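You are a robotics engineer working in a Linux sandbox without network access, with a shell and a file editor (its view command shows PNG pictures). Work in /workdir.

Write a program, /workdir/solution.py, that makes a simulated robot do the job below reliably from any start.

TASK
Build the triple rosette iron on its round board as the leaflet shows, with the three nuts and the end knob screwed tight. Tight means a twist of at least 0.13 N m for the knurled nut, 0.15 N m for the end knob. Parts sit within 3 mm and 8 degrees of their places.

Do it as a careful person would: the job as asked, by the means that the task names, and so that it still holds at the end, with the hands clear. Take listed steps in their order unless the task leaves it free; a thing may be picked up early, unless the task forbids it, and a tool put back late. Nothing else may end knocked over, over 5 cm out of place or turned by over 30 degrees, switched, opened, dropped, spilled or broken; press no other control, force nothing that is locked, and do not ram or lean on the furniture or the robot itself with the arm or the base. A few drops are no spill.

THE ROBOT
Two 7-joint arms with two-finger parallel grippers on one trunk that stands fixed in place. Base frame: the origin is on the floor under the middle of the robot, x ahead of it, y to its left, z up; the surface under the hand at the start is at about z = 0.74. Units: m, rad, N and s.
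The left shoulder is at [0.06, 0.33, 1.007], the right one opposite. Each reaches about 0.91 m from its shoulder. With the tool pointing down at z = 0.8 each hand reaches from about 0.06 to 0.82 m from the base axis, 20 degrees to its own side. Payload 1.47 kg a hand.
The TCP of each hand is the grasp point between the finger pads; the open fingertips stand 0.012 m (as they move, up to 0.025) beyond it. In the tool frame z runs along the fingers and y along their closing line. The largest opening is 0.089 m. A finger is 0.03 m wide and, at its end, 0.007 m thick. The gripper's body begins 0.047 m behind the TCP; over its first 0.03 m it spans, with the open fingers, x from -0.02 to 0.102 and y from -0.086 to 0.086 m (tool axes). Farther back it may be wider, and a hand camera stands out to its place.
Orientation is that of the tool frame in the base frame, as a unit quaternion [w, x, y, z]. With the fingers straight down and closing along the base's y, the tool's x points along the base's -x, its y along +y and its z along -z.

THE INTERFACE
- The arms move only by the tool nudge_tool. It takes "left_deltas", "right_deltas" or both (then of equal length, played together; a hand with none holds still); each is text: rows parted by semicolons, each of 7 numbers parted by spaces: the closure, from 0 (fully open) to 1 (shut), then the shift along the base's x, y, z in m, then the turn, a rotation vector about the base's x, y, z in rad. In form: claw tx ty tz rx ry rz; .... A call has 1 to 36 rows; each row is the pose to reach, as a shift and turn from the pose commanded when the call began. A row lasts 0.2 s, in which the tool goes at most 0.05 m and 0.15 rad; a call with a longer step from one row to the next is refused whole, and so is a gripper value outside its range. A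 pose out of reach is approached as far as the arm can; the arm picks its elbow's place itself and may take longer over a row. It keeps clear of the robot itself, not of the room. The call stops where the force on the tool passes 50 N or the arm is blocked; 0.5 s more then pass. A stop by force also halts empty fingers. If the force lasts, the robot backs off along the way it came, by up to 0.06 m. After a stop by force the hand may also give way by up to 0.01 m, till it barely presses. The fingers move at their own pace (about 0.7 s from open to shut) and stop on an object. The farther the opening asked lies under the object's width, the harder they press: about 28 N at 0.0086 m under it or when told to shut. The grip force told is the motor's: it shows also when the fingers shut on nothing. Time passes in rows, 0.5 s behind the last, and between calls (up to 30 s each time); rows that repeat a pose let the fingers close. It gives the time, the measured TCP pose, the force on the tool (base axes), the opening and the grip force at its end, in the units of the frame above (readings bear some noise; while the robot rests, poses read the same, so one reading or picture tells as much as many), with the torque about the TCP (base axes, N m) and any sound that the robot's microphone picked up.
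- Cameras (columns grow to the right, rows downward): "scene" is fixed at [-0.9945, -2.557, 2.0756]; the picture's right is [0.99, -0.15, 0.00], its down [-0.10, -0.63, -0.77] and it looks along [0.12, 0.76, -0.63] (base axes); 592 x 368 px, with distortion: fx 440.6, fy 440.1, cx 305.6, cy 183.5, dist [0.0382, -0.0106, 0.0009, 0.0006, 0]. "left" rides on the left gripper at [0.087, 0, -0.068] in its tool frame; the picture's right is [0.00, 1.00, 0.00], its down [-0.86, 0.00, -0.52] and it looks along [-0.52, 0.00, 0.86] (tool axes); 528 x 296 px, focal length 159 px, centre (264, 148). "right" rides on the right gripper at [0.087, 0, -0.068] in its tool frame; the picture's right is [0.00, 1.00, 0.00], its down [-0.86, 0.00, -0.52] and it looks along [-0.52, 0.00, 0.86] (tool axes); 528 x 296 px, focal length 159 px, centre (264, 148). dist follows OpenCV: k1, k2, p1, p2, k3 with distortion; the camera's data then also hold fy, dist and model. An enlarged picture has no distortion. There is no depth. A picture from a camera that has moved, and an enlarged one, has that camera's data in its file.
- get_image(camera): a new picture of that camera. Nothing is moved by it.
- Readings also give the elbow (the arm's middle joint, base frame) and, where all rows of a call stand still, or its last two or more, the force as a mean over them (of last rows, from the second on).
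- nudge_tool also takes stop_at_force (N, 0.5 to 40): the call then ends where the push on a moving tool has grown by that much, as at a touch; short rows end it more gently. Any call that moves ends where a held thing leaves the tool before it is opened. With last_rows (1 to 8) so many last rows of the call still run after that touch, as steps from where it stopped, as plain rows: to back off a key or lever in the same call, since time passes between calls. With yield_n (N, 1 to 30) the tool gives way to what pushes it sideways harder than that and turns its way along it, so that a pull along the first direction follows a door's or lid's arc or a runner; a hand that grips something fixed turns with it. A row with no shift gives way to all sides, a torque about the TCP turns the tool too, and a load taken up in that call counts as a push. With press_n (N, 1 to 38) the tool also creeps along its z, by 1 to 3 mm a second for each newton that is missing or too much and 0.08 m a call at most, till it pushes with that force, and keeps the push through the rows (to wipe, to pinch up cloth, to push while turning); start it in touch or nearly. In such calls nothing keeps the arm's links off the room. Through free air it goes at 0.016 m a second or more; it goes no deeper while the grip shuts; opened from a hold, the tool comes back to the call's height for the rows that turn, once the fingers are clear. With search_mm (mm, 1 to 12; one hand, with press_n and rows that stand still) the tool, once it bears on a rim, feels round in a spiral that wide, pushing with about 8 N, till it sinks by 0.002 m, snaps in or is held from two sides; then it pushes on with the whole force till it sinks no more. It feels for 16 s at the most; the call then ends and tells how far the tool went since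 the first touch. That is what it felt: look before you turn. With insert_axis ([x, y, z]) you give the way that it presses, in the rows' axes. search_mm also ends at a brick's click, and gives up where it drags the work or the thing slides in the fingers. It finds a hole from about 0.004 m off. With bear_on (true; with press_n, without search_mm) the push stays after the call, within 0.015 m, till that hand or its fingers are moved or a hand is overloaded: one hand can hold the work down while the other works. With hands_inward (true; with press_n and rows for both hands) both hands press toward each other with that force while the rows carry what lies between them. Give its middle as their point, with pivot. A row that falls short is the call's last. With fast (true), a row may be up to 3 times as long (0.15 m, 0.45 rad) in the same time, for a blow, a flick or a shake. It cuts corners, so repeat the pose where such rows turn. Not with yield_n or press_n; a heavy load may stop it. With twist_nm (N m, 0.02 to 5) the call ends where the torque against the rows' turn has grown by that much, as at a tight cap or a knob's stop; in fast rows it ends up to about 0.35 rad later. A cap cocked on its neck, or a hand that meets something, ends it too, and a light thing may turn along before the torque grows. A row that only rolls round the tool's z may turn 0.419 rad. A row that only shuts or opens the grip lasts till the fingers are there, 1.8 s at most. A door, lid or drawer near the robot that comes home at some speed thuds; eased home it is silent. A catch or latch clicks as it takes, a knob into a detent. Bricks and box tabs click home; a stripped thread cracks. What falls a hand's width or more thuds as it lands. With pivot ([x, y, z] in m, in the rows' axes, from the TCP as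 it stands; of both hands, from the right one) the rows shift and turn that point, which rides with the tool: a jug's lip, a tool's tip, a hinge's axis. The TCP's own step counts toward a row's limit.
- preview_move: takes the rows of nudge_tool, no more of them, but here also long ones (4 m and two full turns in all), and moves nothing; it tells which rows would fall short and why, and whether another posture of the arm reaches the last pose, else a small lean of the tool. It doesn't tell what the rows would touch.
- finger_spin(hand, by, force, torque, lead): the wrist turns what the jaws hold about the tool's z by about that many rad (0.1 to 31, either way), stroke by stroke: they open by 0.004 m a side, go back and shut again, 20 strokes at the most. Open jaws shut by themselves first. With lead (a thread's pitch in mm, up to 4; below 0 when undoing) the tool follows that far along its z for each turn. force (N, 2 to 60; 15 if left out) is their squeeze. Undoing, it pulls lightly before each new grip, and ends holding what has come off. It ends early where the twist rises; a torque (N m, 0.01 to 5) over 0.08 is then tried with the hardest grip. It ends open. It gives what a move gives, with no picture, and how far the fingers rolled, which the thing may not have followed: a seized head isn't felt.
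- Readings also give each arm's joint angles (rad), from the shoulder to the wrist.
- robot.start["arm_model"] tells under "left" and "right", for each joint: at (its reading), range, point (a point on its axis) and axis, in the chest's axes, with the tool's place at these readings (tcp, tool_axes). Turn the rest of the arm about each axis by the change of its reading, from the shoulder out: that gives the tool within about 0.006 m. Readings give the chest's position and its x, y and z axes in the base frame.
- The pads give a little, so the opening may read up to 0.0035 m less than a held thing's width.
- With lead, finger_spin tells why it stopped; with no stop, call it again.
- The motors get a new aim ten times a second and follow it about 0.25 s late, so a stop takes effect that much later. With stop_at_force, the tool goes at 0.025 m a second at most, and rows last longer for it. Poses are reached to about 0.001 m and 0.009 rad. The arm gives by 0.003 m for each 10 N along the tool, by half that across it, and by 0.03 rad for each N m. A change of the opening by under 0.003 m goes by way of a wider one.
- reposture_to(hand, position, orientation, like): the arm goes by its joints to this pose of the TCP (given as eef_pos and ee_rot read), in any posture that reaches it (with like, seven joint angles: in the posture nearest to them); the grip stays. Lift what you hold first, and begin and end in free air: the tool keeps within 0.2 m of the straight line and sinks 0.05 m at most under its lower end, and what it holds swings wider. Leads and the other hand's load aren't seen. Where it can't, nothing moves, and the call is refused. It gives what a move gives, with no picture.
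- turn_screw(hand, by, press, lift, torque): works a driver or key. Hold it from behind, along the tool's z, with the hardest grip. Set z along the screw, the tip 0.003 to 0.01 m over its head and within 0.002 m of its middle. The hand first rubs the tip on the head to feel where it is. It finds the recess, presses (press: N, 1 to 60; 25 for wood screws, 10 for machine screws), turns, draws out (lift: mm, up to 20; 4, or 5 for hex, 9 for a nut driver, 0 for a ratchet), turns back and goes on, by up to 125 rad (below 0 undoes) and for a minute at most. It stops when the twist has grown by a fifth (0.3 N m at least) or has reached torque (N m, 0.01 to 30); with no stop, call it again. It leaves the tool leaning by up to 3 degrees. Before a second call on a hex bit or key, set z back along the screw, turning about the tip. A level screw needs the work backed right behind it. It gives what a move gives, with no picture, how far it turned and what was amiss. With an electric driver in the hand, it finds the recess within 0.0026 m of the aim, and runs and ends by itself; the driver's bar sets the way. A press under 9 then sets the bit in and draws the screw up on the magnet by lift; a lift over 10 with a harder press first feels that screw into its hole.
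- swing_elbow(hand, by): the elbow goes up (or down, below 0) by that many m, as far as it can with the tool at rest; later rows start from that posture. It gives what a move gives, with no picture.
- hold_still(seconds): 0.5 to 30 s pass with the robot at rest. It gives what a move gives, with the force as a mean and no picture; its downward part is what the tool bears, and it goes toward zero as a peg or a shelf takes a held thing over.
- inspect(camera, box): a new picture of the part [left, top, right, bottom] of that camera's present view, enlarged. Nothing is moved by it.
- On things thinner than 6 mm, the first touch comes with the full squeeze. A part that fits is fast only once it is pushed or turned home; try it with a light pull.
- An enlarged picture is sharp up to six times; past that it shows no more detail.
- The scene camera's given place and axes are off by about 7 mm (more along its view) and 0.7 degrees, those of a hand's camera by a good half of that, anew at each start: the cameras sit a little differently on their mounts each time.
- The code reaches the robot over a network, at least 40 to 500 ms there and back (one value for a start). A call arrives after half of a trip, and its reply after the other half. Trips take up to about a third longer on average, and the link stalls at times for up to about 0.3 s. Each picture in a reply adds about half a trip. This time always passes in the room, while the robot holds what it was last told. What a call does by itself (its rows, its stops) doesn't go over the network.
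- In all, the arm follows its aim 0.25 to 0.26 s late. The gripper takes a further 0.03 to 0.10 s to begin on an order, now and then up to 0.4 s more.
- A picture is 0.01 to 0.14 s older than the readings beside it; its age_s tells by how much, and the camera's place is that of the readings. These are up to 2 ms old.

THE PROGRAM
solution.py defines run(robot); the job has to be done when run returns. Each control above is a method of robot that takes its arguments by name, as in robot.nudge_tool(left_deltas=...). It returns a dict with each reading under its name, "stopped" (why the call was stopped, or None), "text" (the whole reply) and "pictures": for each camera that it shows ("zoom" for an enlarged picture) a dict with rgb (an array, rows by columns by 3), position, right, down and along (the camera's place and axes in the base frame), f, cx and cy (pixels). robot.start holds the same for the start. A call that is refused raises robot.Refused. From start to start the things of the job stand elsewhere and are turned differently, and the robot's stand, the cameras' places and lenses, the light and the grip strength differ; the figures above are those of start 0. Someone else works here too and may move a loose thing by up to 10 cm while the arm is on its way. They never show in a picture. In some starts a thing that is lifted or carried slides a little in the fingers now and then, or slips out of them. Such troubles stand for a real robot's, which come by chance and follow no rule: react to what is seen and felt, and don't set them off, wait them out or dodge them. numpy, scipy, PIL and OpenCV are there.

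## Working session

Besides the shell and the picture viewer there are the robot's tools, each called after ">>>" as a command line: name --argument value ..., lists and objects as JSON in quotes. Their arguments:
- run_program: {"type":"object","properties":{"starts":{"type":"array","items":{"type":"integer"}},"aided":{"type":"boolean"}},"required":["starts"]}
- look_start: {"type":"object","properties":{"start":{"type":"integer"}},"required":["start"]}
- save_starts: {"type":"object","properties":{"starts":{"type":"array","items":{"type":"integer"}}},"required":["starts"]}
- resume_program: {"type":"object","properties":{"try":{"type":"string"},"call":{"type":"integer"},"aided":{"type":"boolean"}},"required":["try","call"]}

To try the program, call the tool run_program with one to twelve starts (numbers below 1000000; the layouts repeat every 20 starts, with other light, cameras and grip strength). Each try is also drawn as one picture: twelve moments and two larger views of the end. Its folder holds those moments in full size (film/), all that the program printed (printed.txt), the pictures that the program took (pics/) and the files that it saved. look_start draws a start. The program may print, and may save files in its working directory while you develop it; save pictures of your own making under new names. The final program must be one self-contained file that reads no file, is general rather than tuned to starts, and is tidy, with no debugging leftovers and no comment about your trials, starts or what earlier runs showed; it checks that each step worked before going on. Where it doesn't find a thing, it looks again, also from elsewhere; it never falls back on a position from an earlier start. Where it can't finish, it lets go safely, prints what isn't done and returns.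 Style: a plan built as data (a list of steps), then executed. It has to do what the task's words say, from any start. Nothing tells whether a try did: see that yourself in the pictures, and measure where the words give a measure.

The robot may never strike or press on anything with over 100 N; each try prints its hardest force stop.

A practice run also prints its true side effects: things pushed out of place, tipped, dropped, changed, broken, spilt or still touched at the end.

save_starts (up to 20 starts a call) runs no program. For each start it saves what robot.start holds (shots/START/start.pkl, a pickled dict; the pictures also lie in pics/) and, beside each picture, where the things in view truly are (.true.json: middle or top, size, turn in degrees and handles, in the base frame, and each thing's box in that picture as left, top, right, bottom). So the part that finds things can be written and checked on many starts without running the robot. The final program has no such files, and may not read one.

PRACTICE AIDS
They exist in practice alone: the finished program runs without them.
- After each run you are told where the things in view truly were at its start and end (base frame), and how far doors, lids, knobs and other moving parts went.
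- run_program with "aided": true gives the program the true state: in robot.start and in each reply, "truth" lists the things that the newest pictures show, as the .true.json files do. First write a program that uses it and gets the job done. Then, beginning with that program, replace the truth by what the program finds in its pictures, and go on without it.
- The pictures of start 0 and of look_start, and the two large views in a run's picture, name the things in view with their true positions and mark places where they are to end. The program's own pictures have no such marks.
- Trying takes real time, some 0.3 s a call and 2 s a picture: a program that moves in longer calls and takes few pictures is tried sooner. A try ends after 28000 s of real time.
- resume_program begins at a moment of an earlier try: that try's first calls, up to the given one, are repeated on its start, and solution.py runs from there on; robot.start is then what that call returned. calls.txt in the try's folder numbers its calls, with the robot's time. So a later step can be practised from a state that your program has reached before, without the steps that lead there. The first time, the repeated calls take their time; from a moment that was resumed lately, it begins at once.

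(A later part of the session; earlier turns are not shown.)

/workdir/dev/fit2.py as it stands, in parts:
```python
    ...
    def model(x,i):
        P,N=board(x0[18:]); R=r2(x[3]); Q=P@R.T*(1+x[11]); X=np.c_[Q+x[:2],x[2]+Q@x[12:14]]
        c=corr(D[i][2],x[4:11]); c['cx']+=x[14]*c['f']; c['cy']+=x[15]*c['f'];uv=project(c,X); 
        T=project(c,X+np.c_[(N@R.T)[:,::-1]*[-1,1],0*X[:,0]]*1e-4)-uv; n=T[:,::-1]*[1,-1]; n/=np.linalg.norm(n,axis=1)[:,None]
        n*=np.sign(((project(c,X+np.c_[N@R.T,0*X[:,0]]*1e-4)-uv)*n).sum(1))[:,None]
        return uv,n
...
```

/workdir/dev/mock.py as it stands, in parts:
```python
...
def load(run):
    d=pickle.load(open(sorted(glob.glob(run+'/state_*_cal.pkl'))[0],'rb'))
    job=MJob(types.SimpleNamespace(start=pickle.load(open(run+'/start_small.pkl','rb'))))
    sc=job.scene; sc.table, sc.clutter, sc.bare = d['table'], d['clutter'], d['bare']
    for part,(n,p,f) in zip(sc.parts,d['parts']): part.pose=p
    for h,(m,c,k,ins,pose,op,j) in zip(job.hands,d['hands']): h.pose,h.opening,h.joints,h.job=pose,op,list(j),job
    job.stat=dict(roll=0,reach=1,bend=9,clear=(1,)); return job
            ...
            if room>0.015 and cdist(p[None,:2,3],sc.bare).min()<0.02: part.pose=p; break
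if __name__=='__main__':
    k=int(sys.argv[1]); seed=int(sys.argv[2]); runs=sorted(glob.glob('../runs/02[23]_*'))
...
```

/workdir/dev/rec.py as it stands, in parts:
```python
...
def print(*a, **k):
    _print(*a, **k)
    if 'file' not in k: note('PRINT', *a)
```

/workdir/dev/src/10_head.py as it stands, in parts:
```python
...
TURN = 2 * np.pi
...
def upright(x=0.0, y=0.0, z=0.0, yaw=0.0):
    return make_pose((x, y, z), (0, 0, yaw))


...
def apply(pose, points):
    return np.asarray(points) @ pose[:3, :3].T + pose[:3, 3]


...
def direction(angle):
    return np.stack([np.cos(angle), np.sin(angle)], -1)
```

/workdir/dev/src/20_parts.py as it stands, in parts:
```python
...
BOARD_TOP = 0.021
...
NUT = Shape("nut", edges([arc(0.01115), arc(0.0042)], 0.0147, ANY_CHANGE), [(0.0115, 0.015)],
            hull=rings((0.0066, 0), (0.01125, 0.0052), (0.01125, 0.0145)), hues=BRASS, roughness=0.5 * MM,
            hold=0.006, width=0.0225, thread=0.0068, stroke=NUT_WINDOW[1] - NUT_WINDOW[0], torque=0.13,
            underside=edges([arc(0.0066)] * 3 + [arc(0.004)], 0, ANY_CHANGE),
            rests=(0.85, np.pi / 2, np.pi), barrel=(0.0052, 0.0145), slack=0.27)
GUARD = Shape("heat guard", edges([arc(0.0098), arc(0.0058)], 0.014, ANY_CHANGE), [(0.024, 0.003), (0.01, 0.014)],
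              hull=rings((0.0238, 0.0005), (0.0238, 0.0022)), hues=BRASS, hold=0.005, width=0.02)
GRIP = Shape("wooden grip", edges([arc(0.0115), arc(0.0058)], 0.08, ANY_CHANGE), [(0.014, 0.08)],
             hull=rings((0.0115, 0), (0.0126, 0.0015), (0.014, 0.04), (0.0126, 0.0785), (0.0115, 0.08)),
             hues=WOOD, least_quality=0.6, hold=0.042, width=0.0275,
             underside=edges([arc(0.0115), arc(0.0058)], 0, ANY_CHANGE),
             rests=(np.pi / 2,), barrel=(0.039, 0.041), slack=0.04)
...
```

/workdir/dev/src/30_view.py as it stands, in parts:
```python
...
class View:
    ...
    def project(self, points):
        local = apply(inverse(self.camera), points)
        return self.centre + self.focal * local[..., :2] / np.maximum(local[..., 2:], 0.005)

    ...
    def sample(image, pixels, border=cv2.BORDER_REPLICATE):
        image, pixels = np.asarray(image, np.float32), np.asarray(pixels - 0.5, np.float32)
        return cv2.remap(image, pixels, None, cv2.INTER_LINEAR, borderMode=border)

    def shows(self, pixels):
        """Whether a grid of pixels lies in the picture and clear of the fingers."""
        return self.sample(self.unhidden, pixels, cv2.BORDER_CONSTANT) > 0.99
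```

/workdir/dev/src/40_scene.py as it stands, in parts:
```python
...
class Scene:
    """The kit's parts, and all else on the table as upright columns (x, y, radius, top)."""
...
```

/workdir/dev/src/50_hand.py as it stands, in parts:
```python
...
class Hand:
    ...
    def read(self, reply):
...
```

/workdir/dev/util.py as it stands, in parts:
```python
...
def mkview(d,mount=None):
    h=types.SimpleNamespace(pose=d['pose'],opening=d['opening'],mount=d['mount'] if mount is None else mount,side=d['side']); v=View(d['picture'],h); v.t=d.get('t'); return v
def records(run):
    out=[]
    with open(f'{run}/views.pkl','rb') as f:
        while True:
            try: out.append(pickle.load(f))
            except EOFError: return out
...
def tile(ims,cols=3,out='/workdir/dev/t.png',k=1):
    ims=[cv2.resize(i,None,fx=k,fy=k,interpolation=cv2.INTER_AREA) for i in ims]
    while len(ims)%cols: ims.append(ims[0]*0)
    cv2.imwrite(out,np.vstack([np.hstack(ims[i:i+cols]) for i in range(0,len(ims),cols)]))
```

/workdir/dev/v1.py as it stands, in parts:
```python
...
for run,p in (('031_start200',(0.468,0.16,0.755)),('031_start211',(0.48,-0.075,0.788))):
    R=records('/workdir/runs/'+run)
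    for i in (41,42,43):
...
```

>>> run_program --starts '[300,301,302,303,304,305,306,307,308,309,310,311]' --aided true

```text
start 300: the program ran to its end; ended at 301 s after 151 calls; force stops 0; side effects: none; picture: runs/032_start300/film.png
truly, at the start (base frame, m): rosette board middle [0.582, 0.015, 0.754], turned -92.0 degrees; heart batter mould middle [0.614, 0.228, 0.759], turned 84.0 degrees; flower batter mould middle [0.561, 0.31, 0.759], turned -113.0 degrees; clover batter mould middle [0.491, 0.181, 0.759], turned 151.0 degrees; three-armed stem middle [0.62, -0.174, 0.812], turned -102.0 degrees; heat guard middle [0.625, -0.334, 0.747], turned 54.0 degrees; wooden grip middle [0.409, -0.039, 0.78], turned 14.0 degrees; knurled nut middle [0.599, 0.151, 0.747], turned 21.0 degrees; knurled nut middle [0.411, 0.037, 0.747], turned 20.0 degrees; knurled nut middle [0.483, -0.294, 0.747], turned 3.0 degrees; end knob middle [0.433, -0.241, 0.75], turned -153.0 degrees; piston rod middle [0.555, -0.408, 0.798], turned 90.0 degrees; pump spring middle [0.635, -0.41, 0.762], turned 90.0 degrees
truly, at the end (base frame, m): rosette board middle [0.582, 0.015, 0.754], turned -92.0 degrees; heart batter mould middle [0.634, 0.013, 0.78], turned -92.0 degrees; flower batter mould middle [0.559, 0.128, 0.771], turned -144.0 degrees; clover batter mould middle [0.542, -0.004, 0.78], turned 173.0 degrees; three-armed stem middle [0.616, -0.14, 0.818], turned -125.0 degrees; heat guard middle [0.625, -0.334, 0.747], turned 54.0 degrees; wooden grip middle [0.409, -0.039, 0.78], turned 14.0 degrees; knurled nut middle [0.599, 0.151, 0.747], turned 21.0 degrees; knurled nut middle [0.411, 0.037, 0.747], turned 20.0 degrees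; knurled nut middle [0.483, -0.294, 0.747], turned 3.0 degrees; end knob middle [0.433, -0.241, 0.75], turned -153.0 degrees; guide bush middle [0.42, -0.59, 0.751], turned 90.0 degrees; wheel spacer middle [0.475, 0.57, 0.745], turned 134.0 degrees; thumb nut middle [0.53, 0.505, 0.75], turned 90.0 degrees; wheel spacer middle [0.475, 0.63, 0.745], turned 123.0 degrees; pump lid middle [0.535, -0.53, 0.751], turned -90.0 degrees

start 301: the program ran to its end; ended at 311 s after 159 calls; force stops 0; side effects: none; picture: runs/032_start301/film.png
truly, at the start (base frame, m): rosette board middle [0.615, -0.171, 0.754], turned 37.0 degrees; heart batter mould middle [0.707, 0.019, 0.759], turned -91.0 degrees; flower batter mould middle [0.479, 0.071, 0.759], turned 172.0 degrees; clover batter mould middle [0.685, 0.15, 0.759], turned 71.0 degrees; three-armed stem middle [0.754, -0.45, 0.812], turned 100.0 degrees; heat guard middle [0.513, -0.392, 0.747], turned -178.0 degrees; wooden grip middle [0.442, -0.34, 0.78], turned 100.0 degrees; knurled nut middle [0.566, 0.131, 0.747], turned -21.0 degrees; knurled nut middle [0.44, -0.138, 0.747], turned 62.0 degrees; knurled nut middle [0.654, -0.436, 0.747], turned 84.0 degrees; end knob middle [0.606, -0.401, 0.75], turned 10.0 degrees; piston rod middle [0.605, -0.558, 0.798], turned 90.0 degrees; pump spring middle [0.685, -0.56, 0.762], turned 90.0 degrees; pump lid middle [0.585, -0.68, 0.751], turned -90.0 degrees
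truly, at the end (base frame, m): rosette board middle [0.615, -0.171, 0.754], turned 37.0 degrees; heart batter mould middle [0.584, -0.13, 0.78], turned 37.0 degrees; flower batter mould middle [0.572, -0.176, 0.788], turned 161.0 degrees; clover batter mould middle [0.674, -0.12, 0.784], turned 39.0 degrees; three-armed stem middle [0.679, -0.324, 0.812], turned 99.0 degrees; heat guard middle [0.513, -0.392, 0.747], turned -178.0 degrees; wooden grip middle [0.442, -0.34, 0.78], turned 100.0 degrees; knurled nut middle [0.566, 0.131, 0.747], turned -21.0 degrees; knurled nut middle [0.44, -0.138, 0.747], turned 62.0 degrees; knurled nut middle [0.654, -0.436, 0.747], turned 84.0 degrees; end knob middle [0.606, -0.401, 0.75], turned 10.0 degrees; wheel spacer middle [0.525, 0.48, 0.745], turned 123.0 degrees; wheel spacer middle [0.525, 0.42, 0.745], turned 134.0 degrees; wheel spacer middle [0.525, 0.54, 0.745], turned 112.0 degrees

start 302: the program ran to its end; ended at 291 s after 139 calls; force stops 0; side effects: none; picture: runs/032_start302/film.png
truly, at the start (base frame, m): rosette board middle [0.541, -0.019, 0.754], turned -84.0 degrees; heart batter mould middle [0.339, 0.149, 0.759], turned -79.0 degrees; flower batter mould middle [0.448, 0.144, 0.759], turned -43.0 degrees; clover batter mould middle [0.461, 0.268, 0.759], turned -24.0 degrees; three-armed stem middle [0.593, -0.217, 0.812], turned -78.0 degrees; heat guard middle [0.362, -0.192, 0.747], turned -81.0 degrees; wooden grip middle [0.584, -0.385, 0.78], turned -134.0 degrees; knurled nut middle [0.278, -0.076, 0.747], turned 79.0 degrees; knurled nut middle [0.382, -0.041, 0.747], turned 96.0 degrees; knurled nut middle [0.477, -0.164, 0.747], turned -37.0 degrees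; end knob middle [0.408, -0.391, 0.75], turned 178.0 degrees; piston rod middle [0.455, -0.458, 0.798], turned 90.0 degrees; pump spring middle [0.535, -0.46, 0.762], turned 90.0 degrees; rosette iron leaflet middle [0.783, -0.097, 0.873], turned -90.0 degrees; thumb nut middle [0.43, 0.455, 0.75], turned 90.0 degrees; pump body middle [0.545, -0.58, 0.806], turned -90.0 degrees
truly, at the end (base frame, m): rosette board middle [0.541, -0.019, 0.754], turned -84.0 degrees; heart batter mould middle [0.592, -0.014, 0.78], turned -85.0 degrees; flower batter mould middle [0.512, 0.024, 0.78], turned -26.0 degrees; clover batter mould middle [0.493, 0.08, 0.773], turned -36.0 degrees; three-armed stem middle [0.593, -0.216, 0.812], turned -77.0 degrees; heat guard middle [0.362, -0.192, 0.747], turned -81.0 degrees; wooden grip middle [0.584, -0.385, 0.78], turned -134.0 degrees; knurled nut middle [0.278, -0.076, 0.747], turned 79.0 degrees; knurled nut middle [0.382, -0.041, 0.747], turned 96.0 degrees; knurled nut middle [0.477, -0.164, 0.747], turned -37.0 degrees; end knob middle [0.408, -0.391, 0.75], turned 178.0 degrees; docker frame middle [0.5, 0.624, 0.842], turned -90.0 degrees; wheel spacer middle [0.375, 0.52, 0.745], turned 134.0 degrees; piston rod middle [0.455, -0.458, 0.798], turned 90.0 degrees; wheel spacer middle [0.375, 0.58, 0.745], turned 123.0 degrees; thumb nut middle [0.43, 0.455, 0.75], turned 90.0 degrees

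start 303: the program ran to its end; ended at 343 s after 168 calls; force stops 0; side effects: none; picture: runs/032_start303/film.png
truly, at the start (base frame, m): rosette board middle [0.604, -0.023, 0.754], turned 103.0 degrees; heart batter mould middle [0.509, 0.234, 0.759], turned -109.0 degrees; flower batter mould middle [0.619, 0.248, 0.759], turned 115.0 degrees; clover batter mould middle [0.782, 0.182, 0.759], turned -69.0 degrees; three-armed stem middle [0.53, -0.351, 0.812], turned -90.0 degrees; heat guard middle [0.413, -0.055, 0.747], turned -50.0 degrees; wooden grip middle [0.508, -0.23, 0.78], turned 82.0 degrees; knurled nut middle [0.429, 0.206, 0.747], turned -18.0 degrees; knurled nut middle [0.427, 0.097, 0.747], turned 12.0 degrees; knurled nut middle [0.597, -0.255, 0.747], turned -70.0 degrees; end knob middle [0.699, -0.233, 0.75], turned -57.0 degrees; piston rod middle [0.555, -0.458, 0.798], turned 90.0 degrees; pump spring middle [0.635, -0.46, 0.762], turned 90.0 degrees; thumb nut middle [0.53, 0.455, 0.75], turned 90.0 degrees
truly, at the end (base frame, m): rosette board middle [0.604, -0.023, 0.754], turned 103.0 degrees; heart batter mould middle [0.551, -0.021, 0.78], turned 118.0 degrees; flower batter mould middle [0.631, 0.093, 0.77], turned 111.0 degrees; clover batter mould middle [0.618, 0.028, 0.78], turned -78.0 degrees; three-armed stem middle [0.576, -0.153, 0.812], turned -61.0 degrees; heat guard middle [0.413, -0.055, 0.747], turned -50.0 degrees; wooden grip middle [0.508, -0.23, 0.78], turned 82.0 degrees; knurled nut middle [0.429, 0.206, 0.747], turned -18.0 degrees; knurled nut middle [0.427, 0.097, 0.747], turned 12.0 degrees; knurled nut middle [0.597, -0.255, 0.747], turned -70.0 degrees; end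 knob middle [0.699, -0.233, 0.75], turned -57.0 degrees; wheel spacer middle [0.475, 0.52, 0.745], turned 134.0 degrees; guide bush middle [0.42, -0.64, 0.751], turned 90.0 degrees; wheel spacer middle [0.475, 0.58, 0.745], turned 123.0 degrees; docker frame middle [0.6, 0.624, 0.842], turned -90.0 degrees; thumb nut middle [0.53, 0.455, 0.75], turned 90.0 degrees

start 304: the program ran to its end; ended at 653 s after 351 calls; force stops 0; side effects: none; picture: runs/032_start304/film.png
truly, at the start (base frame, m): rosette board middle [0.545, 0.104, 0.754], turned -97.0 degrees; heart batter mould middle [0.7, 0.344, 0.759], turned -38.0 degrees; flower batter mould middle [0.435, 0.32, 0.759], turned 28.0 degrees; clover batter mould middle [0.56, 0.307, 0.759], turned 104.0 degrees; three-armed stem middle [0.623, -0.091, 0.812], turned 24.0 degrees; heat guard middle [0.414, -0.35, 0.747], turned -26.0 degrees; wooden grip middle [0.392, -0.038, 0.78], turned -107.0 degrees; knurled nut middle [0.336, 0.053, 0.747], turned -107.0 degrees; knurled nut middle [0.363, 0.132, 0.747], turned 119.0 degrees; knurled nut middle [0.452, -0.065, 0.747], turned 51.0 degrees; end knob middle [0.481, -0.29, 0.75], turned -166.0 degrees; piston rod middle [0.505, -0.358, 0.798], turned 90.0 degrees; pump spring middle [0.585, -0.36, 0.762], turned 90.0 degrees; rosette iron leaflet middle [0.832, -0.002, 0.873], turned -88.0 degrees; thumb nut middle [0.48, 0.555, 0.75], turned 90.0 degrees
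truly, at the end (base frame, m): rosette board middle [0.545, 0.104, 0.754], turned -97.0 degrees; heart batter mould middle [0.596, 0.098, 0.78], turned -97.0 degrees; flower batter mould middle [0.526, 0.155, 0.78], turned 22.0 degrees; clover batter mould middle [0.512, 0.063, 0.78], turned 82.0 degrees; three-armed stem middle [0.542, 0.117, 0.857], turned 22.0 degrees; heat guard middle [0.555, 0.034, 0.768], turned 73.0 degrees; wooden grip middle [0.445, 0.028, 0.764], turned -35.0 degrees; knurled nut middle [0.583, 0.056, 0.768], turned -110.0 degrees; knurled nut middle [0.458, 0.326, 0.747], turned -124.0 degrees; knurled nut middle [0.488, 0.033, 0.768], turned 66.0 degrees; end knob middle [0.563, 0.081, 0.774], turned 130.0 degrees; guide bush middle [0.37, -0.54, 0.751], turned 90.0 degrees; pump lid middle [0.485, -0.48, 0.751], turned -90.0 degrees; wheel spacer middle [0.425, 0.62, 0.745], turned 134.0 degrees; thumb nut middle [0.48, 0.555, 0.75], turned 90.0 degrees; piston rod middle [0.505, -0.358, 0.798], turned 90.0 degrees

start 305: the program ran to its end; ended at 319 s after 165 calls; force stops 0; side effects: none; picture: runs/032_start305/film.png
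truly, at the start (base frame, m): rosette board middle [0.591, -0.107, 0.754], turned -91.0 degrees; heart batter mould middle [0.337, 0.005, 0.759], turned 6.0 degrees; flower batter mould middle [0.379, 0.12, 0.759], turned -126.0 degrees; clover batter mould middle [0.502, 0.085, 0.759], turned -108.0 degrees; three-armed stem middle [0.508, -0.332, 0.812], turned 96.0 degrees; heat guard middle [0.633, -0.318, 0.747], turned -1.0 degrees; wooden grip middle [0.393, -0.347, 0.78], turned -109.0 degrees; knurled nut middle [0.342, -0.059, 0.747], turned 127.0 degrees; knurled nut middle [0.459, -0.201, 0.747], turned 62.0 degrees; knurled nut middle [0.405, -0.109, 0.747], turned -12.0 degrees; end knob middle [0.399, -0.293, 0.75], turned 26.0 degrees; piston rod middle [0.505, -0.508, 0.798], turned 90.0 degrees; pump spring middle [0.585, -0.51, 0.762], turned 90.0 degrees; pump lid middle [0.485, -0.63, 0.751], turned -90.0 degrees; pump body middle [0.595, -0.63, 0.806], turned -90.0 degrees; guide bush middle [0.37, -0.69, 0.751], turned 90.0 degrees
truly, at the end (base frame, m): rosette board middle [0.591, -0.107, 0.754], turned -91.0 degrees; heart batter mould middle [0.642, -0.107, 0.78], turned -91.0 degrees; flower batter mould middle [0.563, -0.059, 0.78], turned -150.0 degrees; clover batter mould middle [0.554, -0.118, 0.78], turned -93.0 degrees; three-armed stem middle [0.591, -0.147, 0.833], turned 130.0 degrees; heat guard middle [0.633, -0.318, 0.747], turned -1.0 degrees; wooden grip middle [0.393, -0.347, 0.78], turned -109.0 degrees; knurled nut middle [0.342, -0.059, 0.747], turned 127.0 degrees; knurled nut middle [0.459, -0.201, 0.747], turned 62.0 degrees; knurled nut middle [0.405, -0.109, 0.747], turned -12.0 degrees; end knob middle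 [0.399, -0.293, 0.75], turned 26.0 degrees; docker frame middle [0.55, 0.574, 0.842], turned -90.0 degrees; wheel spacer middle [0.425, 0.47, 0.745], turned 134.0 degrees; wheel spacer middle [0.425, 0.53, 0.745], turned 123.0 degrees; piston rod middle [0.505, -0.508, 0.798], turned 90.0 degrees; thumb nut middle [0.48, 0.405, 0.75], turned 90.0 degrees

start 306: the program ran to its end; ended at 291 s after 158 calls; force stops 0; side effects: none; picture: runs/032_start306/film.png
truly, at the start (base frame, m): rosette board middle [0.605, 0.037, 0.754], turned -90.0 degrees; heart batter mould middle [0.751, 0.305, 0.759], turned -97.0 degrees; flower batter mould middle [0.502, 0.199, 0.759], turned 2.0 degrees; clover batter mould middle [0.623, 0.213, 0.759], turned -78.0 degrees; three-armed stem middle [0.676, -0.26, 0.812], turned 7.0 degrees; heat guard middle [0.54, -0.145, 0.747], turned 38.0 degrees; wooden grip middle [0.464, -0.133, 0.78], turned 19.0 degrees; knurled nut middle [0.418, 0.111, 0.747], turned -82.0 degrees; knurled nut middle [0.442, 0.0, 0.747], turned 68.0 degrees; knurled nut middle [0.387, -0.05, 0.747], turned 51.0 degrees; end knob middle [0.507, -0.265, 0.75], turned -68.0 degrees; piston rod middle [0.555, -0.408, 0.798], turned 90.0 degrees; pump spring middle [0.635, -0.41, 0.762], turned 90.0 degrees
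truly, at the end (base frame, m): rosette board middle [0.605, 0.037, 0.754], turned -90.0 degrees; heart batter mould middle [0.655, 0.037, 0.78], turned -90.0 degrees; flower batter mould middle [0.544, 0.131, 0.771], turned -22.0 degrees; clover batter mould middle [0.622, 0.152, 0.769], turned -51.0 degrees; three-armed stem middle [0.614, -0.002, 0.833], turned 27.0 degrees; heat guard middle [0.54, -0.145, 0.747], turned 38.0 degrees; wooden grip middle [0.464, -0.133, 0.78], turned 19.0 degrees; knurled nut middle [0.418, 0.111, 0.747], turned -82.0 degrees; knurled nut middle [0.442, 0.0, 0.747], turned 68.0 degrees; knurled nut middle [0.387, -0.05, 0.747], turned 51.0 degrees; end knob middle [0.507, -0.265, 0.75], turned -68.0 degrees; guide bush middle [0.42, -0.59, 0.751], turned 90.0 degrees; wheel spacer middle [0.475, 0.57, 0.745], turned 134.0 degrees; thumb nut middle [0.53, 0.505, 0.75], turned 90.0 degrees; wheel spacer middle [0.475, 0.63, 0.745], turned 123.0 degrees; pump lid middle [0.535, -0.53, 0.751], turned -90.0 degrees

start 307: the program ran to its end; ended at 368 s after 164 calls; force stops 0; side effects: none; picture: runs/032_start307/film.png
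truly, at the start (base frame, m): rosette board middle [0.454, -0.071, 0.754], turned 69.0 degrees; heart batter mould middle [0.625, 0.168, 0.759], turned -108.0 degrees; flower batter mould middle [0.513, 0.128, 0.759], turned 65.0 degrees; clover batter mould middle [0.332, 0.18, 0.759], turned -159.0 degrees; three-armed stem middle [0.477, -0.343, 0.812], turned 125.0 degrees; heat guard middle [0.311, -0.25, 0.747], turned -148.0 degrees; wooden grip middle [0.318, -0.415, 0.78], turned 170.0 degrees; knurled nut middle [0.269, 0.0, 0.747], turned -16.0 degrees; knurled nut middle [0.295, -0.081, 0.747], turned 74.0 degrees; knurled nut middle [0.263, -0.125, 0.747], turned 93.0 degrees; end knob middle [0.322, -0.332, 0.75], turned 104.0 degrees; piston rod middle [0.405, -0.508, 0.798], turned 90.0 degrees; pump spring middle [0.485, -0.51, 0.762], turned 90.0 degrees; pump body middle [0.495, -0.63, 0.806], turned -90.0 degrees; pump lid middle [0.385, -0.63, 0.751], turned -90.0 degrees
truly, at the end (base frame, m): rosette board middle [0.454, -0.071, 0.754], turned 69.0 degrees; heart batter mould middle [0.484, 0.054, 0.765], turned 132.0 degrees; flower batter mould middle [0.479, -0.016, 0.784], turned 69.0 degrees; clover batter mould middle [0.419, 0.062, 0.759], turned -174.0 degrees; three-armed stem middle [0.456, -0.103, 0.841], turned -176.0 degrees; heat guard middle [0.311, -0.25, 0.747], turned -148.0 degrees; wooden grip middle [0.318, -0.415, 0.78], turned 170.0 degrees; knurled nut middle [0.269, 0.0, 0.747], turned -16.0 degrees; knurled nut middle [0.295, -0.081, 0.747], turned 74.0 degrees; knurled nut middle [0.263, -0.125, 0.747], turned 93.0 degrees; end knob middle [0.322, -0.332, 0.75], turned 104.0 degrees; docker frame middle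 [0.45, 0.574, 0.842], turned -90.0 degrees; piston rod middle [0.405, -0.508, 0.798], turned 90.0 degrees; wheel spacer middle [0.325, 0.47, 0.745], turned 134.0 degrees; wheel spacer middle [0.325, 0.53, 0.745], turned 123.0 degrees; thumb nut middle [0.38, 0.405, 0.75], turned 90.0 degrees

start 308: the program ran to its end; ended at 380 s after 164 calls; force stops 0; side effects: none; picture: runs/032_start308/film.png
truly, at the start (base frame, m): rosette board middle [0.603, -0.104, 0.754], turned -87.0 degrees; heart batter mould middle [0.444, 0.133, 0.759], turned 132.0 degrees; flower batter mould middle [0.588, 0.205, 0.759], turned 18.0 degrees; clover batter mould middle [0.717, 0.068, 0.759], turned 111.0 degrees; three-armed stem middle [0.678, -0.29, 0.812], turned -90.0 degrees; heat guard middle [0.389, -0.122, 0.747], turned 150.0 degrees; wooden grip middle [0.494, -0.307, 0.78], turned -118.0 degrees; knurled nut middle [0.654, 0.152, 0.747], turned -135.0 degrees; knurled nut middle [0.486, 0.046, 0.747], turned -65.0 degrees; knurled nut middle [0.443, -0.336, 0.747], turned 31.0 degrees; end knob middle [0.456, -0.386, 0.75], turned -108.0 degrees; piston rod middle [0.555, -0.508, 0.798], turned 90.0 degrees
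truly, at the end (base frame, m): rosette board middle [0.603, -0.104, 0.754], turned -87.0 degrees; heart batter mould middle [0.576, 0.021, 0.766], turned -143.0 degrees; flower batter mould middle [0.579, 0.019, 0.79], turned -39.0 degrees; clover batter mould middle [0.648, -0.042, 0.78], turned 101.0 degrees; three-armed stem middle [0.667, -0.236, 0.819], turned -97.0 degrees; heat guard middle [0.389, -0.122, 0.747], turned 150.0 degrees; wooden grip middle [0.494, -0.307, 0.78], turned -118.0 degrees; knurled nut middle [0.654, 0.152, 0.747], turned -135.0 degrees; knurled nut middle [0.486, 0.046, 0.747], turned -65.0 degrees; knurled nut middle [0.443, -0.336, 0.747], turned 31.0 degrees; end knob middle [0.456, -0.386, 0.75], turned -108.0 degrees; wheel spacer middle [0.475, 0.47, 0.745], turned 134.0 degrees; wheel spacer middle [0.475, 0.53, 0.745], turned 123.0 degrees; docker frame middle [0.6, 0.574, 0.842], turned -90.0 degrees; wheel spacer middle [0.475, 0.59, 0.745], turned 112.0 degrees; piston rod middle [0.555, -0.508, 0.798], turned 90.0 degrees

start 309: the program ran to its end; ended at 275 s after 147 calls; force stops 0; side effects: none; picture: runs/032_start309/film.png
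truly, at the start (base frame, m): rosette board middle [0.59, 0.024, 0.754], turned -102.0 degrees; heart batter mould middle [0.599, 0.211, 0.759], turned 64.0 degrees; flower batter mould middle [0.777, 0.282, 0.759], turned -148.0 degrees; clover batter mould middle [0.498, 0.225, 0.759], turned 147.0 degrees; three-armed stem middle [0.412, -0.171, 0.812], turned -89.0 degrees; heat guard middle [0.54, -0.304, 0.747], turned -109.0 degrees; wooden grip middle [0.634, -0.213, 0.78], turned 147.0 degrees; knurled nut middle [0.687, 0.252, 0.747], turned -148.0 degrees; knurled nut middle [0.421, 0.081, 0.747], turned 88.0 degrees; knurled nut middle [0.54, -0.223, 0.747], turned -42.0 degrees; end knob middle [0.594, -0.128, 0.75], turned -109.0 degrees; piston rod middle [0.555, -0.408, 0.798], turned 90.0 degrees; pump spring middle [0.635, -0.41, 0.762], turned 90.0 degrees; rosette iron leaflet middle [0.844, -0.103, 0.873], turned -86.0 degrees
truly, at the end (base frame, m): rosette board middle [0.59, 0.024, 0.754], turned -102.0 degrees; heart batter mould middle [0.637, 0.017, 0.783], turned -90.0 degrees; flower batter mould middle [0.617, 0.21, 0.756], turned -157.0 degrees; clover batter mould middle [0.544, 0.021, 0.78], turned 165.0 degrees; three-armed stem middle [0.482, -0.18, 0.812], turned -100.0 degrees; heat guard middle [0.54, -0.304, 0.747], turned -109.0 degrees; wooden grip middle [0.634, -0.213, 0.78], turned 147.0 degrees; knurled nut middle [0.687, 0.252, 0.747], turned -148.0 degrees; knurled nut middle [0.421, 0.081, 0.747], turned 88.0 degrees; knurled nut middle [0.54, -0.223, 0.747], turned -42.0 degrees; end knob middle [0.594, -0.128, 0.75], turned -109.0 degrees; guide bush middle [0.42, -0.59, 0.751], turned 90.0 degrees; wheel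 spacer middle [0.475, 0.57, 0.745], turned 134.0 degrees; thumb nut middle [0.53, 0.505, 0.75], turned 90.0 degrees; wheel spacer middle [0.475, 0.63, 0.745], turned 123.0 degrees; piston rod middle [0.555, -0.408, 0.798], turned 90.0 degrees

start 310: the program ran to its end; ended at 352 s after 162 calls; force stops 0; side effects: none; picture: runs/032_start310/film.png
truly, at the start (base frame, m): rosette board middle [0.602, -0.035, 0.754], turned -69.0 degrees; heart batter mould middle [0.424, 0.155, 0.759], turned 170.0 degrees; flower batter mould middle [0.602, 0.235, 0.759], turned -160.0 degrees; clover batter mould middle [0.845, 0.182, 0.759], turned 35.0 degrees; three-armed stem middle [0.66, -0.256, 0.812], turned -85.0 degrees; heat guard middle [0.478, -0.235, 0.747], turned 42.0 degrees; wooden grip middle [0.526, -0.312, 0.78], turned 153.0 degrees; knurled nut middle [0.587, 0.139, 0.747], turned 160.0 degrees; knurled nut middle [0.401, -0.003, 0.747], turned 71.0 degrees; knurled nut middle [0.41, -0.232, 0.747], turned 91.0 degrees; end knob middle [0.427, -0.102, 0.75], turned -22.0 degrees; piston rod middle [0.555, -0.458, 0.798], turned 90.0 degrees
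truly, at the end (base frame, m): rosette board middle [0.602, -0.035, 0.754], turned -69.0 degrees; heart batter mould middle [0.642, -0.004, 0.78], turned -75.0 degrees; flower batter mould middle [0.563, 0.018, 0.784], turned 173.0 degrees; clover batter mould middle [0.64, -0.052, 0.788], turned -61.0 degrees; three-armed stem middle [0.611, -0.181, 0.819], turned -121.0 degrees; heat guard middle [0.478, -0.235, 0.747], turned 42.0 degrees; wooden grip middle [0.526, -0.312, 0.78], turned 153.0 degrees; knurled nut middle [0.587, 0.139, 0.747], turned 160.0 degrees; knurled nut middle [0.401, -0.003, 0.747], turned 71.0 degrees; knurled nut middle [0.41, -0.232, 0.747], turned 91.0 degrees; end knob middle [0.427, -0.102, 0.75], turned -22.0 degrees; wheel spacer middle [0.475, 0.52, 0.745], turned 134.0 degrees; guide bush middle [0.42, -0.64, 0.751], turned 90.0 degrees; wheel spacer middle [0.475, 0.58, 0.745], turned 123.0 degrees; docker frame middle [0.6, 0.624, 0.842], turned -90.0 degrees; thumb nut middle [0.53, 0.455, 0.75], turned 90.0 degrees

start 311: the program ran to its end; ended at 292 s after 153 calls; force stops 0; side effects: none; picture: runs/032_start311/film.png
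truly, at the start (base frame, m): rosette board middle [0.496, -0.022, 0.754], turned -80.0 degrees; heart batter mould middle [0.289, 0.092, 0.759], turned -167.0 degrees; flower batter mould middle [0.676, 0.273, 0.759], turned -76.0 degrees; clover batter mould middle [0.389, 0.21, 0.759], turned -99.0 degrees; three-armed stem middle [0.502, -0.237, 0.812], turned -92.0 degrees; heat guard middle [0.382, -0.288, 0.747], turned 157.0 degrees; wooden grip middle [0.361, -0.186, 0.78], turned -164.0 degrees; knurled nut middle [0.571, 0.241, 0.747], turned -27.0 degrees; knurled nut middle [0.331, -0.118, 0.747], turned 55.0 degrees; knurled nut middle [0.347, -0.359, 0.747], turned -30.0 degrees; end knob middle [0.559, -0.41, 0.75], turned -154.0 degrees; rosette iron leaflet middle [0.777, -0.039, 0.873], turned -103.0 degrees; piston rod middle [0.455, -0.458, 0.798], turned 90.0 degrees; pump spring middle [0.535, -0.46, 0.762], turned 90.0 degrees
truly, at the end (base frame, m): rosette board middle [0.496, -0.022, 0.754], turned -80.0 degrees; heart batter mould middle [0.435, 0.031, 0.78], turned -116.0 degrees; flower batter mould middle [0.479, 0.025, 0.79], turned -86.0 degrees; clover batter mould middle [0.384, -0.136, 0.759], turned 157.0 degrees; three-armed stem middle [0.494, -0.163, 0.812], turned -74.0 degrees; heat guard middle [0.382, -0.288, 0.747], turned 157.0 degrees; wooden grip middle [0.361, -0.186, 0.78], turned -164.0 degrees; knurled nut middle [0.571, 0.241, 0.747], turned -27.0 degrees; knurled nut middle [0.331, -0.118, 0.747], turned 55.0 degrees; knurled nut middle [0.347, -0.359, 0.747], turned -30.0 degrees; end knob middle [0.559, -0.41, 0.75], turned -154.0 degrees; docker frame middle [0.5, 0.624, 0.842], turned -90.0 degrees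; wheel spacer middle [0.375, 0.52, 0.745], turned 134.0 degrees; piston rod middle [0.455, -0.458, 0.798], turned 90.0 degrees; wheel spacer middle [0.375, 0.58, 0.745], turned 123.0 degrees; thumb nut middle [0.43, 0.455, 0.75], turned 90.0 degrees
```

```bash
cd /workdir/dev; grep -hE "MODE|CASE|GONE|TROUBLE|LOST" ../runs/032*/log.txt | cut -c1-150
cat > cases.py <<'E'
from util import *
def cases(pattern):
    out=[]
    for run in sorted(glob.glob('/workdir/runs/'+pattern)):
        if not os.path.exists(run+'/cases.pkl'): continue
        with open(run+'/cases.pkl','rb') as f:
            while True:
                try: c=pickle.load(f)
                except EOFError: break
                c['run']=run; out.append(c)
    return out
_R={}
def cviews(c):
    if c['run'] not in _R: _R.clear(); _R[c['run']]=records(c['run'])
    return [mkview(_R[c['run']][i]) for i in c['views']]
def cscene(c):
    d=pickle.load(open(c['run']+'/'+c['state'],'rb'))
    sc=Scene(d['table']); sc.clutter,sc.bare=d['clutter'],d['bare']
    for part,(n,p,f) in zip(sc.parts,d['parts']): part.pose,part.seat=p,f
    part=sc.parts[c['index']]; part.pose=None; part.last_place=c['last']
    return sc,part
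if __name__=='__main__':
    C=cases(sys.argv[1])[int(sys.argv[2]):int(sys.argv[3])]; ims=[]
    for k,c in enumerate(C):
        V=cviews(c)
        if len(V)<6: continue
        im=V[4].rgb[...,::-1][:,100:428].copy()
        cv2.putText(im,f"{k+int(sys.argv[2])} {c['run'][-3:]} {c['name']} t{c['truth']['tilt']} z{c['truth']['centre'][2]}",(3,14),0,.5,(255,0,255),2); ims.append(im)
    tile(ims,5)
E
python cases.py '032*' 0 20
```

```text
[50 104s] MODE 1
[103 200s] CASE flower mould [35, 36, 37, 38, 39, 40] tilt 32 r z 0.115 0.031 [0.559 0.128 0.771]
[129 256s] CASE clover mould [44, 45, 46, 47, 48, 49] tilt 8 r z 0.043 0.044 [ 0.543 -0.004  0.784]
[150 295s] GONE stem
[51 102s] MODE 1
[103 198s] CASE flower mould [35, 36, 37, 38, 39, 40] tilt 19 r z 0.043 0.048 [ 0.572 -0.176  0.788]
[134 265s] CASE clover mould [44, 45, 46, 47, 48, 49] tilt 12 r z 0.078 0.044 [ 0.674 -0.12   0.784]
[158 306s] GONE stem
[50 113s] MODE 2
[123 252s] CASE clover mould [41, 42, 43, 44, 45, 46] tilt 46 r z 0.11 0.033 [0.493 0.08  0.773]
[138 286s] LOST stem [ 0.5725 -0.1817  0.7906] 0.0001 stopped in row 8 (right hand): the held thing left the tool; the commanded pose is now the measu
[138 286s] TROUBLE the stem is not where it was
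[50 105s] MODE 0
[80 169s] CASE heart mould [29, 30, 31, 32, 33, 34] tilt 0 r z 0.053 0.04 [ 0.551 -0.021  0.78 ]
[111 230s] CASE flower mould [38, 39, 40, 41, 42, 43] tilt 30 r z 0.119 0.03 [0.631 0.093 0.77 ]
[142 286s] CASE clover mould [47, 48, 49, 50, 51, 52] tilt 0 r z 0.053 0.04 [0.618 0.028 0.78 ]
[167 338s] GONE stem
[50 98s] MODE 4
[104 180s] LOST clover mould [0.5409 0.2095 0.8213] 0.0002 stopped in row 10 (left hand): the held thing left the tool; the commanded pose is now the 
[104 180s] TROUBLE set the clover mould in its outline: the clover mould is not where it was
[194 336s] CASE nut [61, 62, 63, 64, 65, 66] tilt 0 r z 0.061 0.028 [0.583 0.056 0.768]
[222 383s] CASE nut [70, 71, 72, 73, 74, 75] tilt 0 r z 0.091 0.028 [0.488 0.033 0.768]
[253 446s] CASE nut [79, 80, 81, 82, 83, 84] tilt 180 r z 0.239 0.007 [0.458 0.326 0.747]
[284 516s] CASE heat guard [88, 89, 90, 91, 92, 93] tilt 22 r z 0.067 0.036 [0.554 0.037 0.776]
[311 565s] CASE wooden grip [97, 98, 99, 100, 101, 102] tilt 109 r z 0.126 0.024 [0.445 0.028 0.764]
[350 648s] CASE end knob [109, 110, 111, 112, 113, 114] tilt 90 r z 0.029 0.034 [0.563 0.081 0.774]
[51 99s] MODE 2
[57 116s] TROUBLE set the heart mould in its outline: the heart mould is not where it was
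[144 279s] CASE clover mould [47, 48, 49, 50, 51, 52] tilt 0 r z 0.039 0.04 [ 0.554 -0.118  0.78 ]
[164 314s] GONE stem
[50 100s] MODE 1
[102 186s] CASE flower mould [35, 36, 37, 38, 39, 40] tilt 37 r z 0.111 0.031 [0.544 0.13  0.771]
[132 236s] CASE clover mould [44, 45, 46, 47, 48, 49] tilt 33 r z 0.116 0.029 [0.622 0.152 0.769]
[157 285s] GONE stem
[51 117s] MODE 0
[78 176s] CASE heart mould [29, 30, 31, 32, 33, 34] tilt 29 r z 0.128 0.025 [0.484 0.054 0.765]
[108 242s] CASE flower mould [38, 39, 40, 41, 42, 43] tilt 10 r z 0.06 0.044 [ 0.479 -0.016  0.784]
[138 307s] CASE clover mould [47, 48, 49, 50, 51, 52] tilt 0 r z 0.137 0.019 [0.419 0.062 0.759]
[163 363s] GONE stem
[50 111s] MODE 0
[78 182s] CASE heart mould [29, 30, 31, 32, 33, 34] tilt 32 r z 0.116 0.029 [0.574 0.009 0.769]
[106 251s] CASE flower mould [38, 39, 40, 41, 42, 43] tilt 21 r z 0.125 0.051 [0.579 0.019 0.791]
[139 328s] CASE clover mould [47, 48, 49, 50, 51, 52] tilt 0 r z 0.077 0.04 [ 0.648 -0.042  0.78 ]
[163 375s] GONE stem
[50 99s] MODE 0
[80 154s] CASE heart mould [29, 30, 31, 32, 33, 34] tilt 6 r z 0.047 0.043 [0.637 0.017 0.783]
[110 205s] CASE flower mould [38, 39, 40, 41, 42, 43] tilt 139 r z 0.188 0.016 [0.617 0.21  0.756]
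[140 257s] CASE clover mould [47, 48, 49, 50, 51, 52] tilt 0 r z 0.046 0.04 [0.544 0.021 0.78 ]
[146 270s] TROUBLE the stem is not where it was
[50 107s] MODE 0
[79 171s] CASE heart mould [29, 30, 31, 32, 33, 34] tilt 0 r z 0.051 0.04 [ 0.642 -0.004  0.78 ]
[110 235s] CASE flower mould [38, 39, 40, 41, 42, 43] tilt 9 r z 0.066 0.044 [0.563 0.018 0.784]
[141 307s] CASE clover mould [47, 48, 49, 50, 51, 52] tilt 20 r z 0.037 0.048 [ 0.634 -0.054  0.788]
[161 346s] GONE stem
[50 100s] MODE 0
[77 150s] CASE heart mould [29, 30, 31, 32, 33, 34] tilt 0 r z 0.08 0.04 [0.436 0.031 0.78 ]
[103 199s] CASE flower mould [38, 39, 40, 41, 42, 43] tilt 27 r z 0.051 0.051 [0.475 0.024 0.791]
[130 250s] CASE clover mould [47, 48, 49, 50, 51, 52] tilt 0 r z 0.16 0.019 [ 0.384 -0.136  0.759]
[152 287s] GONE stem
```

View /workdir/dev/t.png

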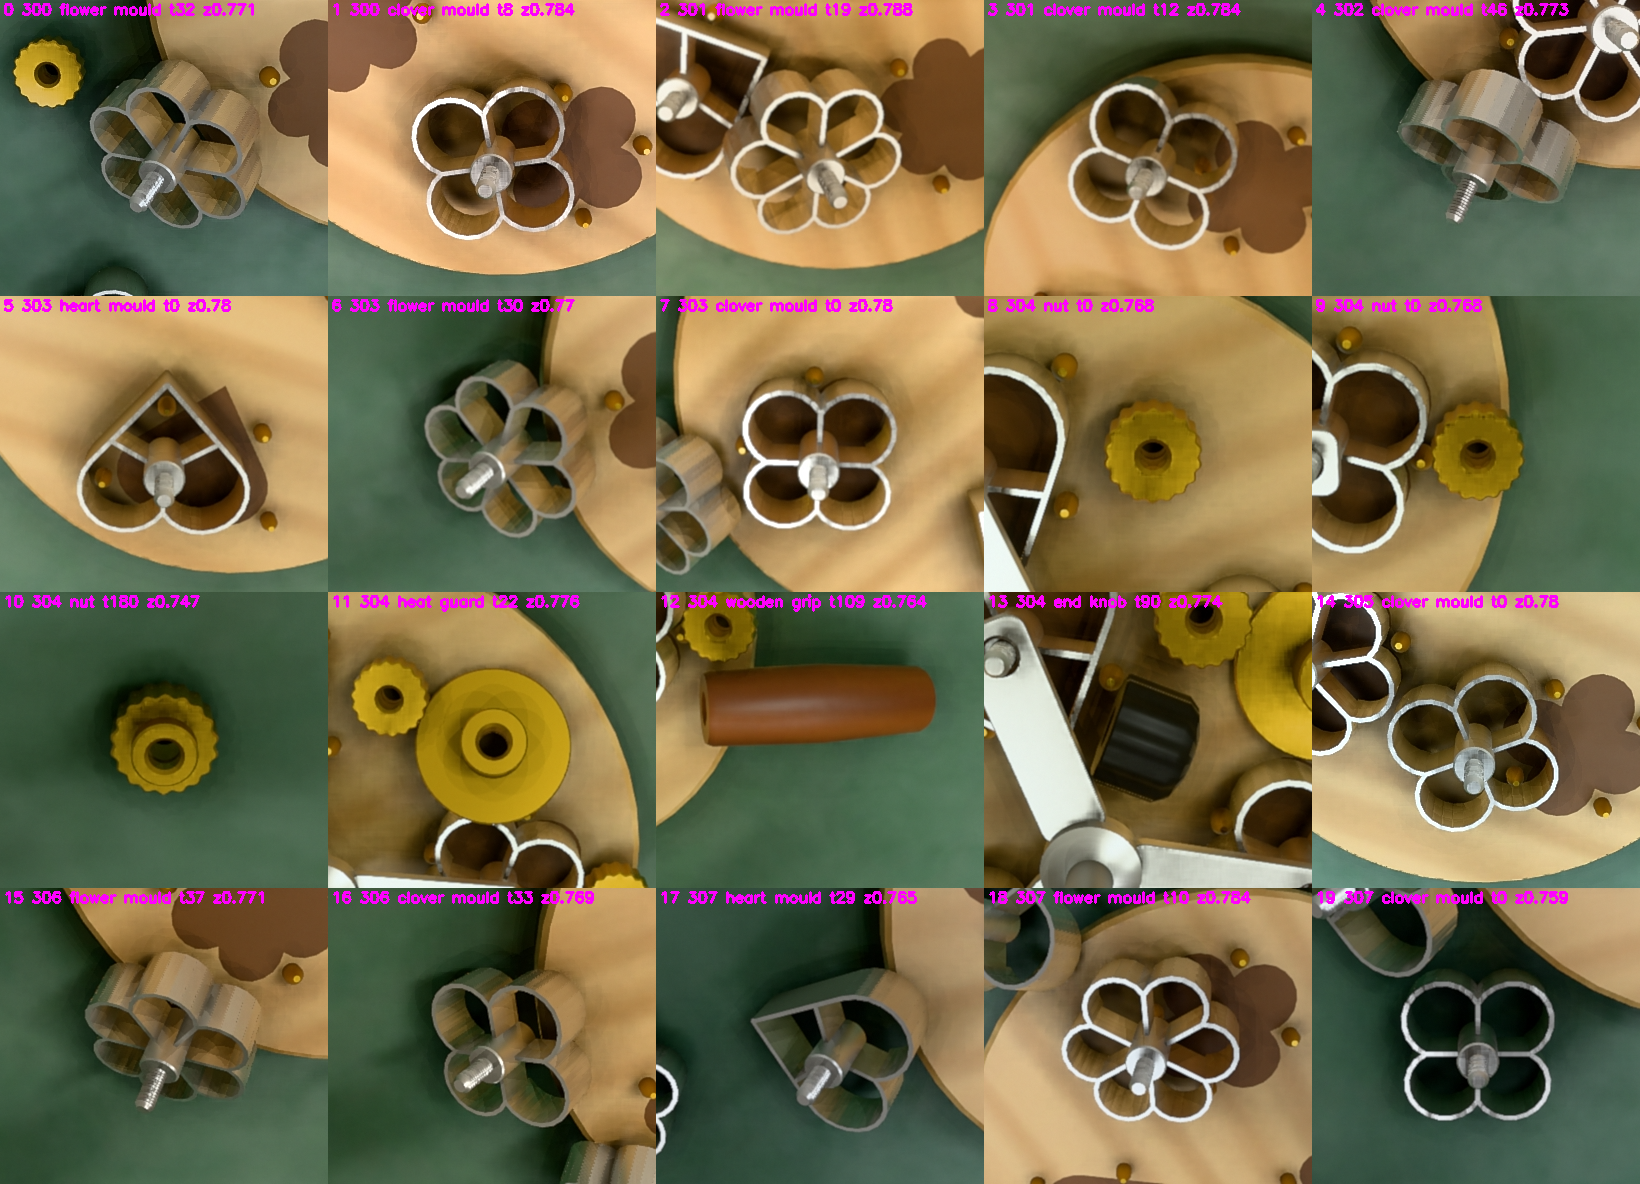

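```bash
cd /workdir/dev
cat > c1.py <<'E'
from util import *
# colour statistics of brass, board, wood, in views of the assembled iron and of loose parts
import collections
for run in sorted(glob.glob('/workdir/runs/031*'))+sorted(glob.glob('/workdir/runs/026*')):
    st=sorted(glob.glob(run+'/state_*next12.pkl'))
    if not st: continue
    d=pickle.load(open(st[0],'rb')); R=records(run); board=d['parts'][0][1]
    log=open(run+'/log.txt').read().splitlines()
    out=[]
    for name,kind in (('nut',NUT),('heat guard',GUARD),('wooden grip',GRIP)):
        rows=[l for l in log if '] measure' in l and name in l]
        px=[]
        for l in rows[:1]+rows[-3:-2]:
            i=int(l.split()[3]); p=np.array([float(x) for x in l.split('[')[2].split(']')[0].split()])
            v=mkview(R[i]); m=np.zeros(v.bare.shape,np.uint8)
            cv2.fillConvexPoly(m,cv2.convexHull(v.project(apply(upright(*p),kind.hull)).astype(np.int32)),1); m=cv2.erode(m,np.ones((9,9)))>0
            px.append(v.channels[m&(v.unhidden>0)][:,:3])
        px=np.vstack(px); r,g,b=px.T
        out.append(f"{name[:4]} b/r {np.percentile(b/(r+1),[50,85]).round(2)} g/r {np.percentile(g/(r+1),[15,50,85]).round(2)}")
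    px=[]
    for l in [l for l in log if '] board' in l][4:8]:
        v=mkview(R[int(l.split()[3])])
        pts=apply(board,[(*r*direction(a+k*TURN/3),BOARD_TOP) for k in range(3) for a in np.linspace(.85,1.25,9) for r in np.linspace(.04,.09,20)])
        q=v.project(pts)[None]; px.append(v.sample(v.channels,q)[v.shows(q)][:,:3])
    px=np.vstack(px); r,g,b=px.T
    print(run[-3:],*out,f"| board b/r {np.percentile(b/(r+1),[10,50]).round(2)} g/r {np.percentile(g/(r+1),[15,50,85]).round(2)}")
E
python c1.py
```

```text
201 nut b/r [0.1 0.2] g/r [0.74 0.77 0.93] heat b/r [0.1  0.17] g/r [0.75 0.77 0.78] wood b/r [0.09 0.36] g/r [0.5  0.56 0.62] | board b/r [0.48 0.53] g/r [0.78 0.8  0.81]
202 nut b/r [0.05 0.14] g/r [0.72 0.75 0.86] heat b/r [0.06 0.13] g/r [0.71 0.72 0.73] wood b/r [0.09 0.29] g/r [0.47 0.5  0.57] | board b/r [0.44 0.51] g/r [0.74 0.78 0.82]
203 nut b/r [0.14 0.26] g/r [0.75 0.78 0.89] heat b/r [0.96 0.99] g/r [0.75 1.25 1.35] wood b/r [0.1  0.35] g/r [0.53 0.57 0.64] | board b/r [0.44 0.51] g/r [0.77 0.8  0.82]
204 nut b/r [0.09 0.13] g/r [0.74 0.76 0.96] heat b/r [0.08 0.15] g/r [0.75 0.75 0.77] wood b/r [0.12 0.44] g/r [0.51 0.55 0.64] | board b/r [0.48 0.54] g/r [0.77 0.8  0.82]
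205 nut b/r [0.17 0.39] g/r [0.78 0.81 0.94] heat b/r [0.04 0.1 ] g/r [0.76 0.78 0.8 ] wood b/r [0.11 0.6 ] g/r [0.52 0.58 0.75] | board b/r [0.46 0.56] g/r [0.8  0.83 0.85]
207 nut b/r [0.13 0.19] g/r [0.76 0.79 0.94] heat b/r [0.07 0.15] g/r [0.76 0.77 0.79] wood b/r [0.14 0.48] g/r [0.54 0.6  0.7 ] | board b/r [0.49 0.54] g/r [0.79 0.81 0.84]
208 nut b/r [0.11 0.38] g/r [0.73 0.77 0.88] heat b/r [0.1  0.36] g/r [0.73 0.75 0.79] wood b/r [0.11 0.36] g/r [0.48 0.55 0.61] | board b/r [0.45 0.51] g/r [0.76 0.78 0.8 ]
217 nut b/r [0.17 0.89] g/r [0.74 0.97 1.27] heat b/r [0.06 0.17] g/r [0.73 0.74 0.76] wood b/r [0.09 0.3 ] g/r [0.51 0.55 0.62] | board b/r [0.41 0.47] g/r [0.75 0.77 0.79]
126 nut b/r [0.18 0.33] g/r [0.75 0.79 0.89] heat b/r [0.09 0.17] g/r [0.74 0.75 0.77] wood b/r [0.11 0.48] g/r [0.5  0.54 0.64] | board b/r [0.5  0.55] g/r [0.78 0.8  0.82]
133 nut b/r [0.1 0.2] g/r [0.72 0.74 0.87] heat b/r [0.07 0.5 ] g/r [0.71 0.73 0.8 ] wood b/r [0.08 0.29] g/r [0.47 0.52 0.6 ] | board b/r [0.42 0.48] g/r [0.74 0.76 0.78]
134 nut b/r [0.14 0.88] g/r [0.71 0.92 1.21] heat b/r [0.05 0.13] g/r [0.68 0.69 0.71] wood b/r [0.1  0.36] g/r [0.47 0.52 0.59] | board b/r [0.44 0.5 ] g/r [0.73 0.79 0.88]
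135 nut b/r [0.08 0.12] g/r [0.76 0.78 0.91] heat b/r [0.04 0.12] g/r [0.75 0.76 0.78] wood b/r [0.08 0.39] g/r [0.51 0.57 0.66] | board b/r [0.44 0.52] g/r [0.78 0.8  0.83]
136 nut b/r [0.03 0.12] g/r [0.69 0.71 0.86] heat b/r [0.08 0.32] g/r [0.71 0.72 0.78] wood b/r [0.07 0.32] g/r [0.45 0.51 0.57] | board b/r [0.41 0.47] g/r [0.72 0.75 0.77]
138 nut b/r [0.16 0.47] g/r [0.77 0.82 0.86] heat b/r [0.11 0.18] g/r [0.79 0.81 0.82] wood b/r [0.12 0.4 ] g/r [0.55 0.6  0.68] | board b/r [0.42 0.53] g/r [0.77 0.81 0.85]
139 nut b/r [0.11 0.16] g/r [0.75 0.78 0.94] heat b/r [0.12 0.3 ] g/r [0.76 0.77 0.8 ] wood b/r [0.11 0.54] g/r [0.51 0.58 0.71] | board b/r [0.47 0.53] g/r [0.77 0.8  0.82]
```

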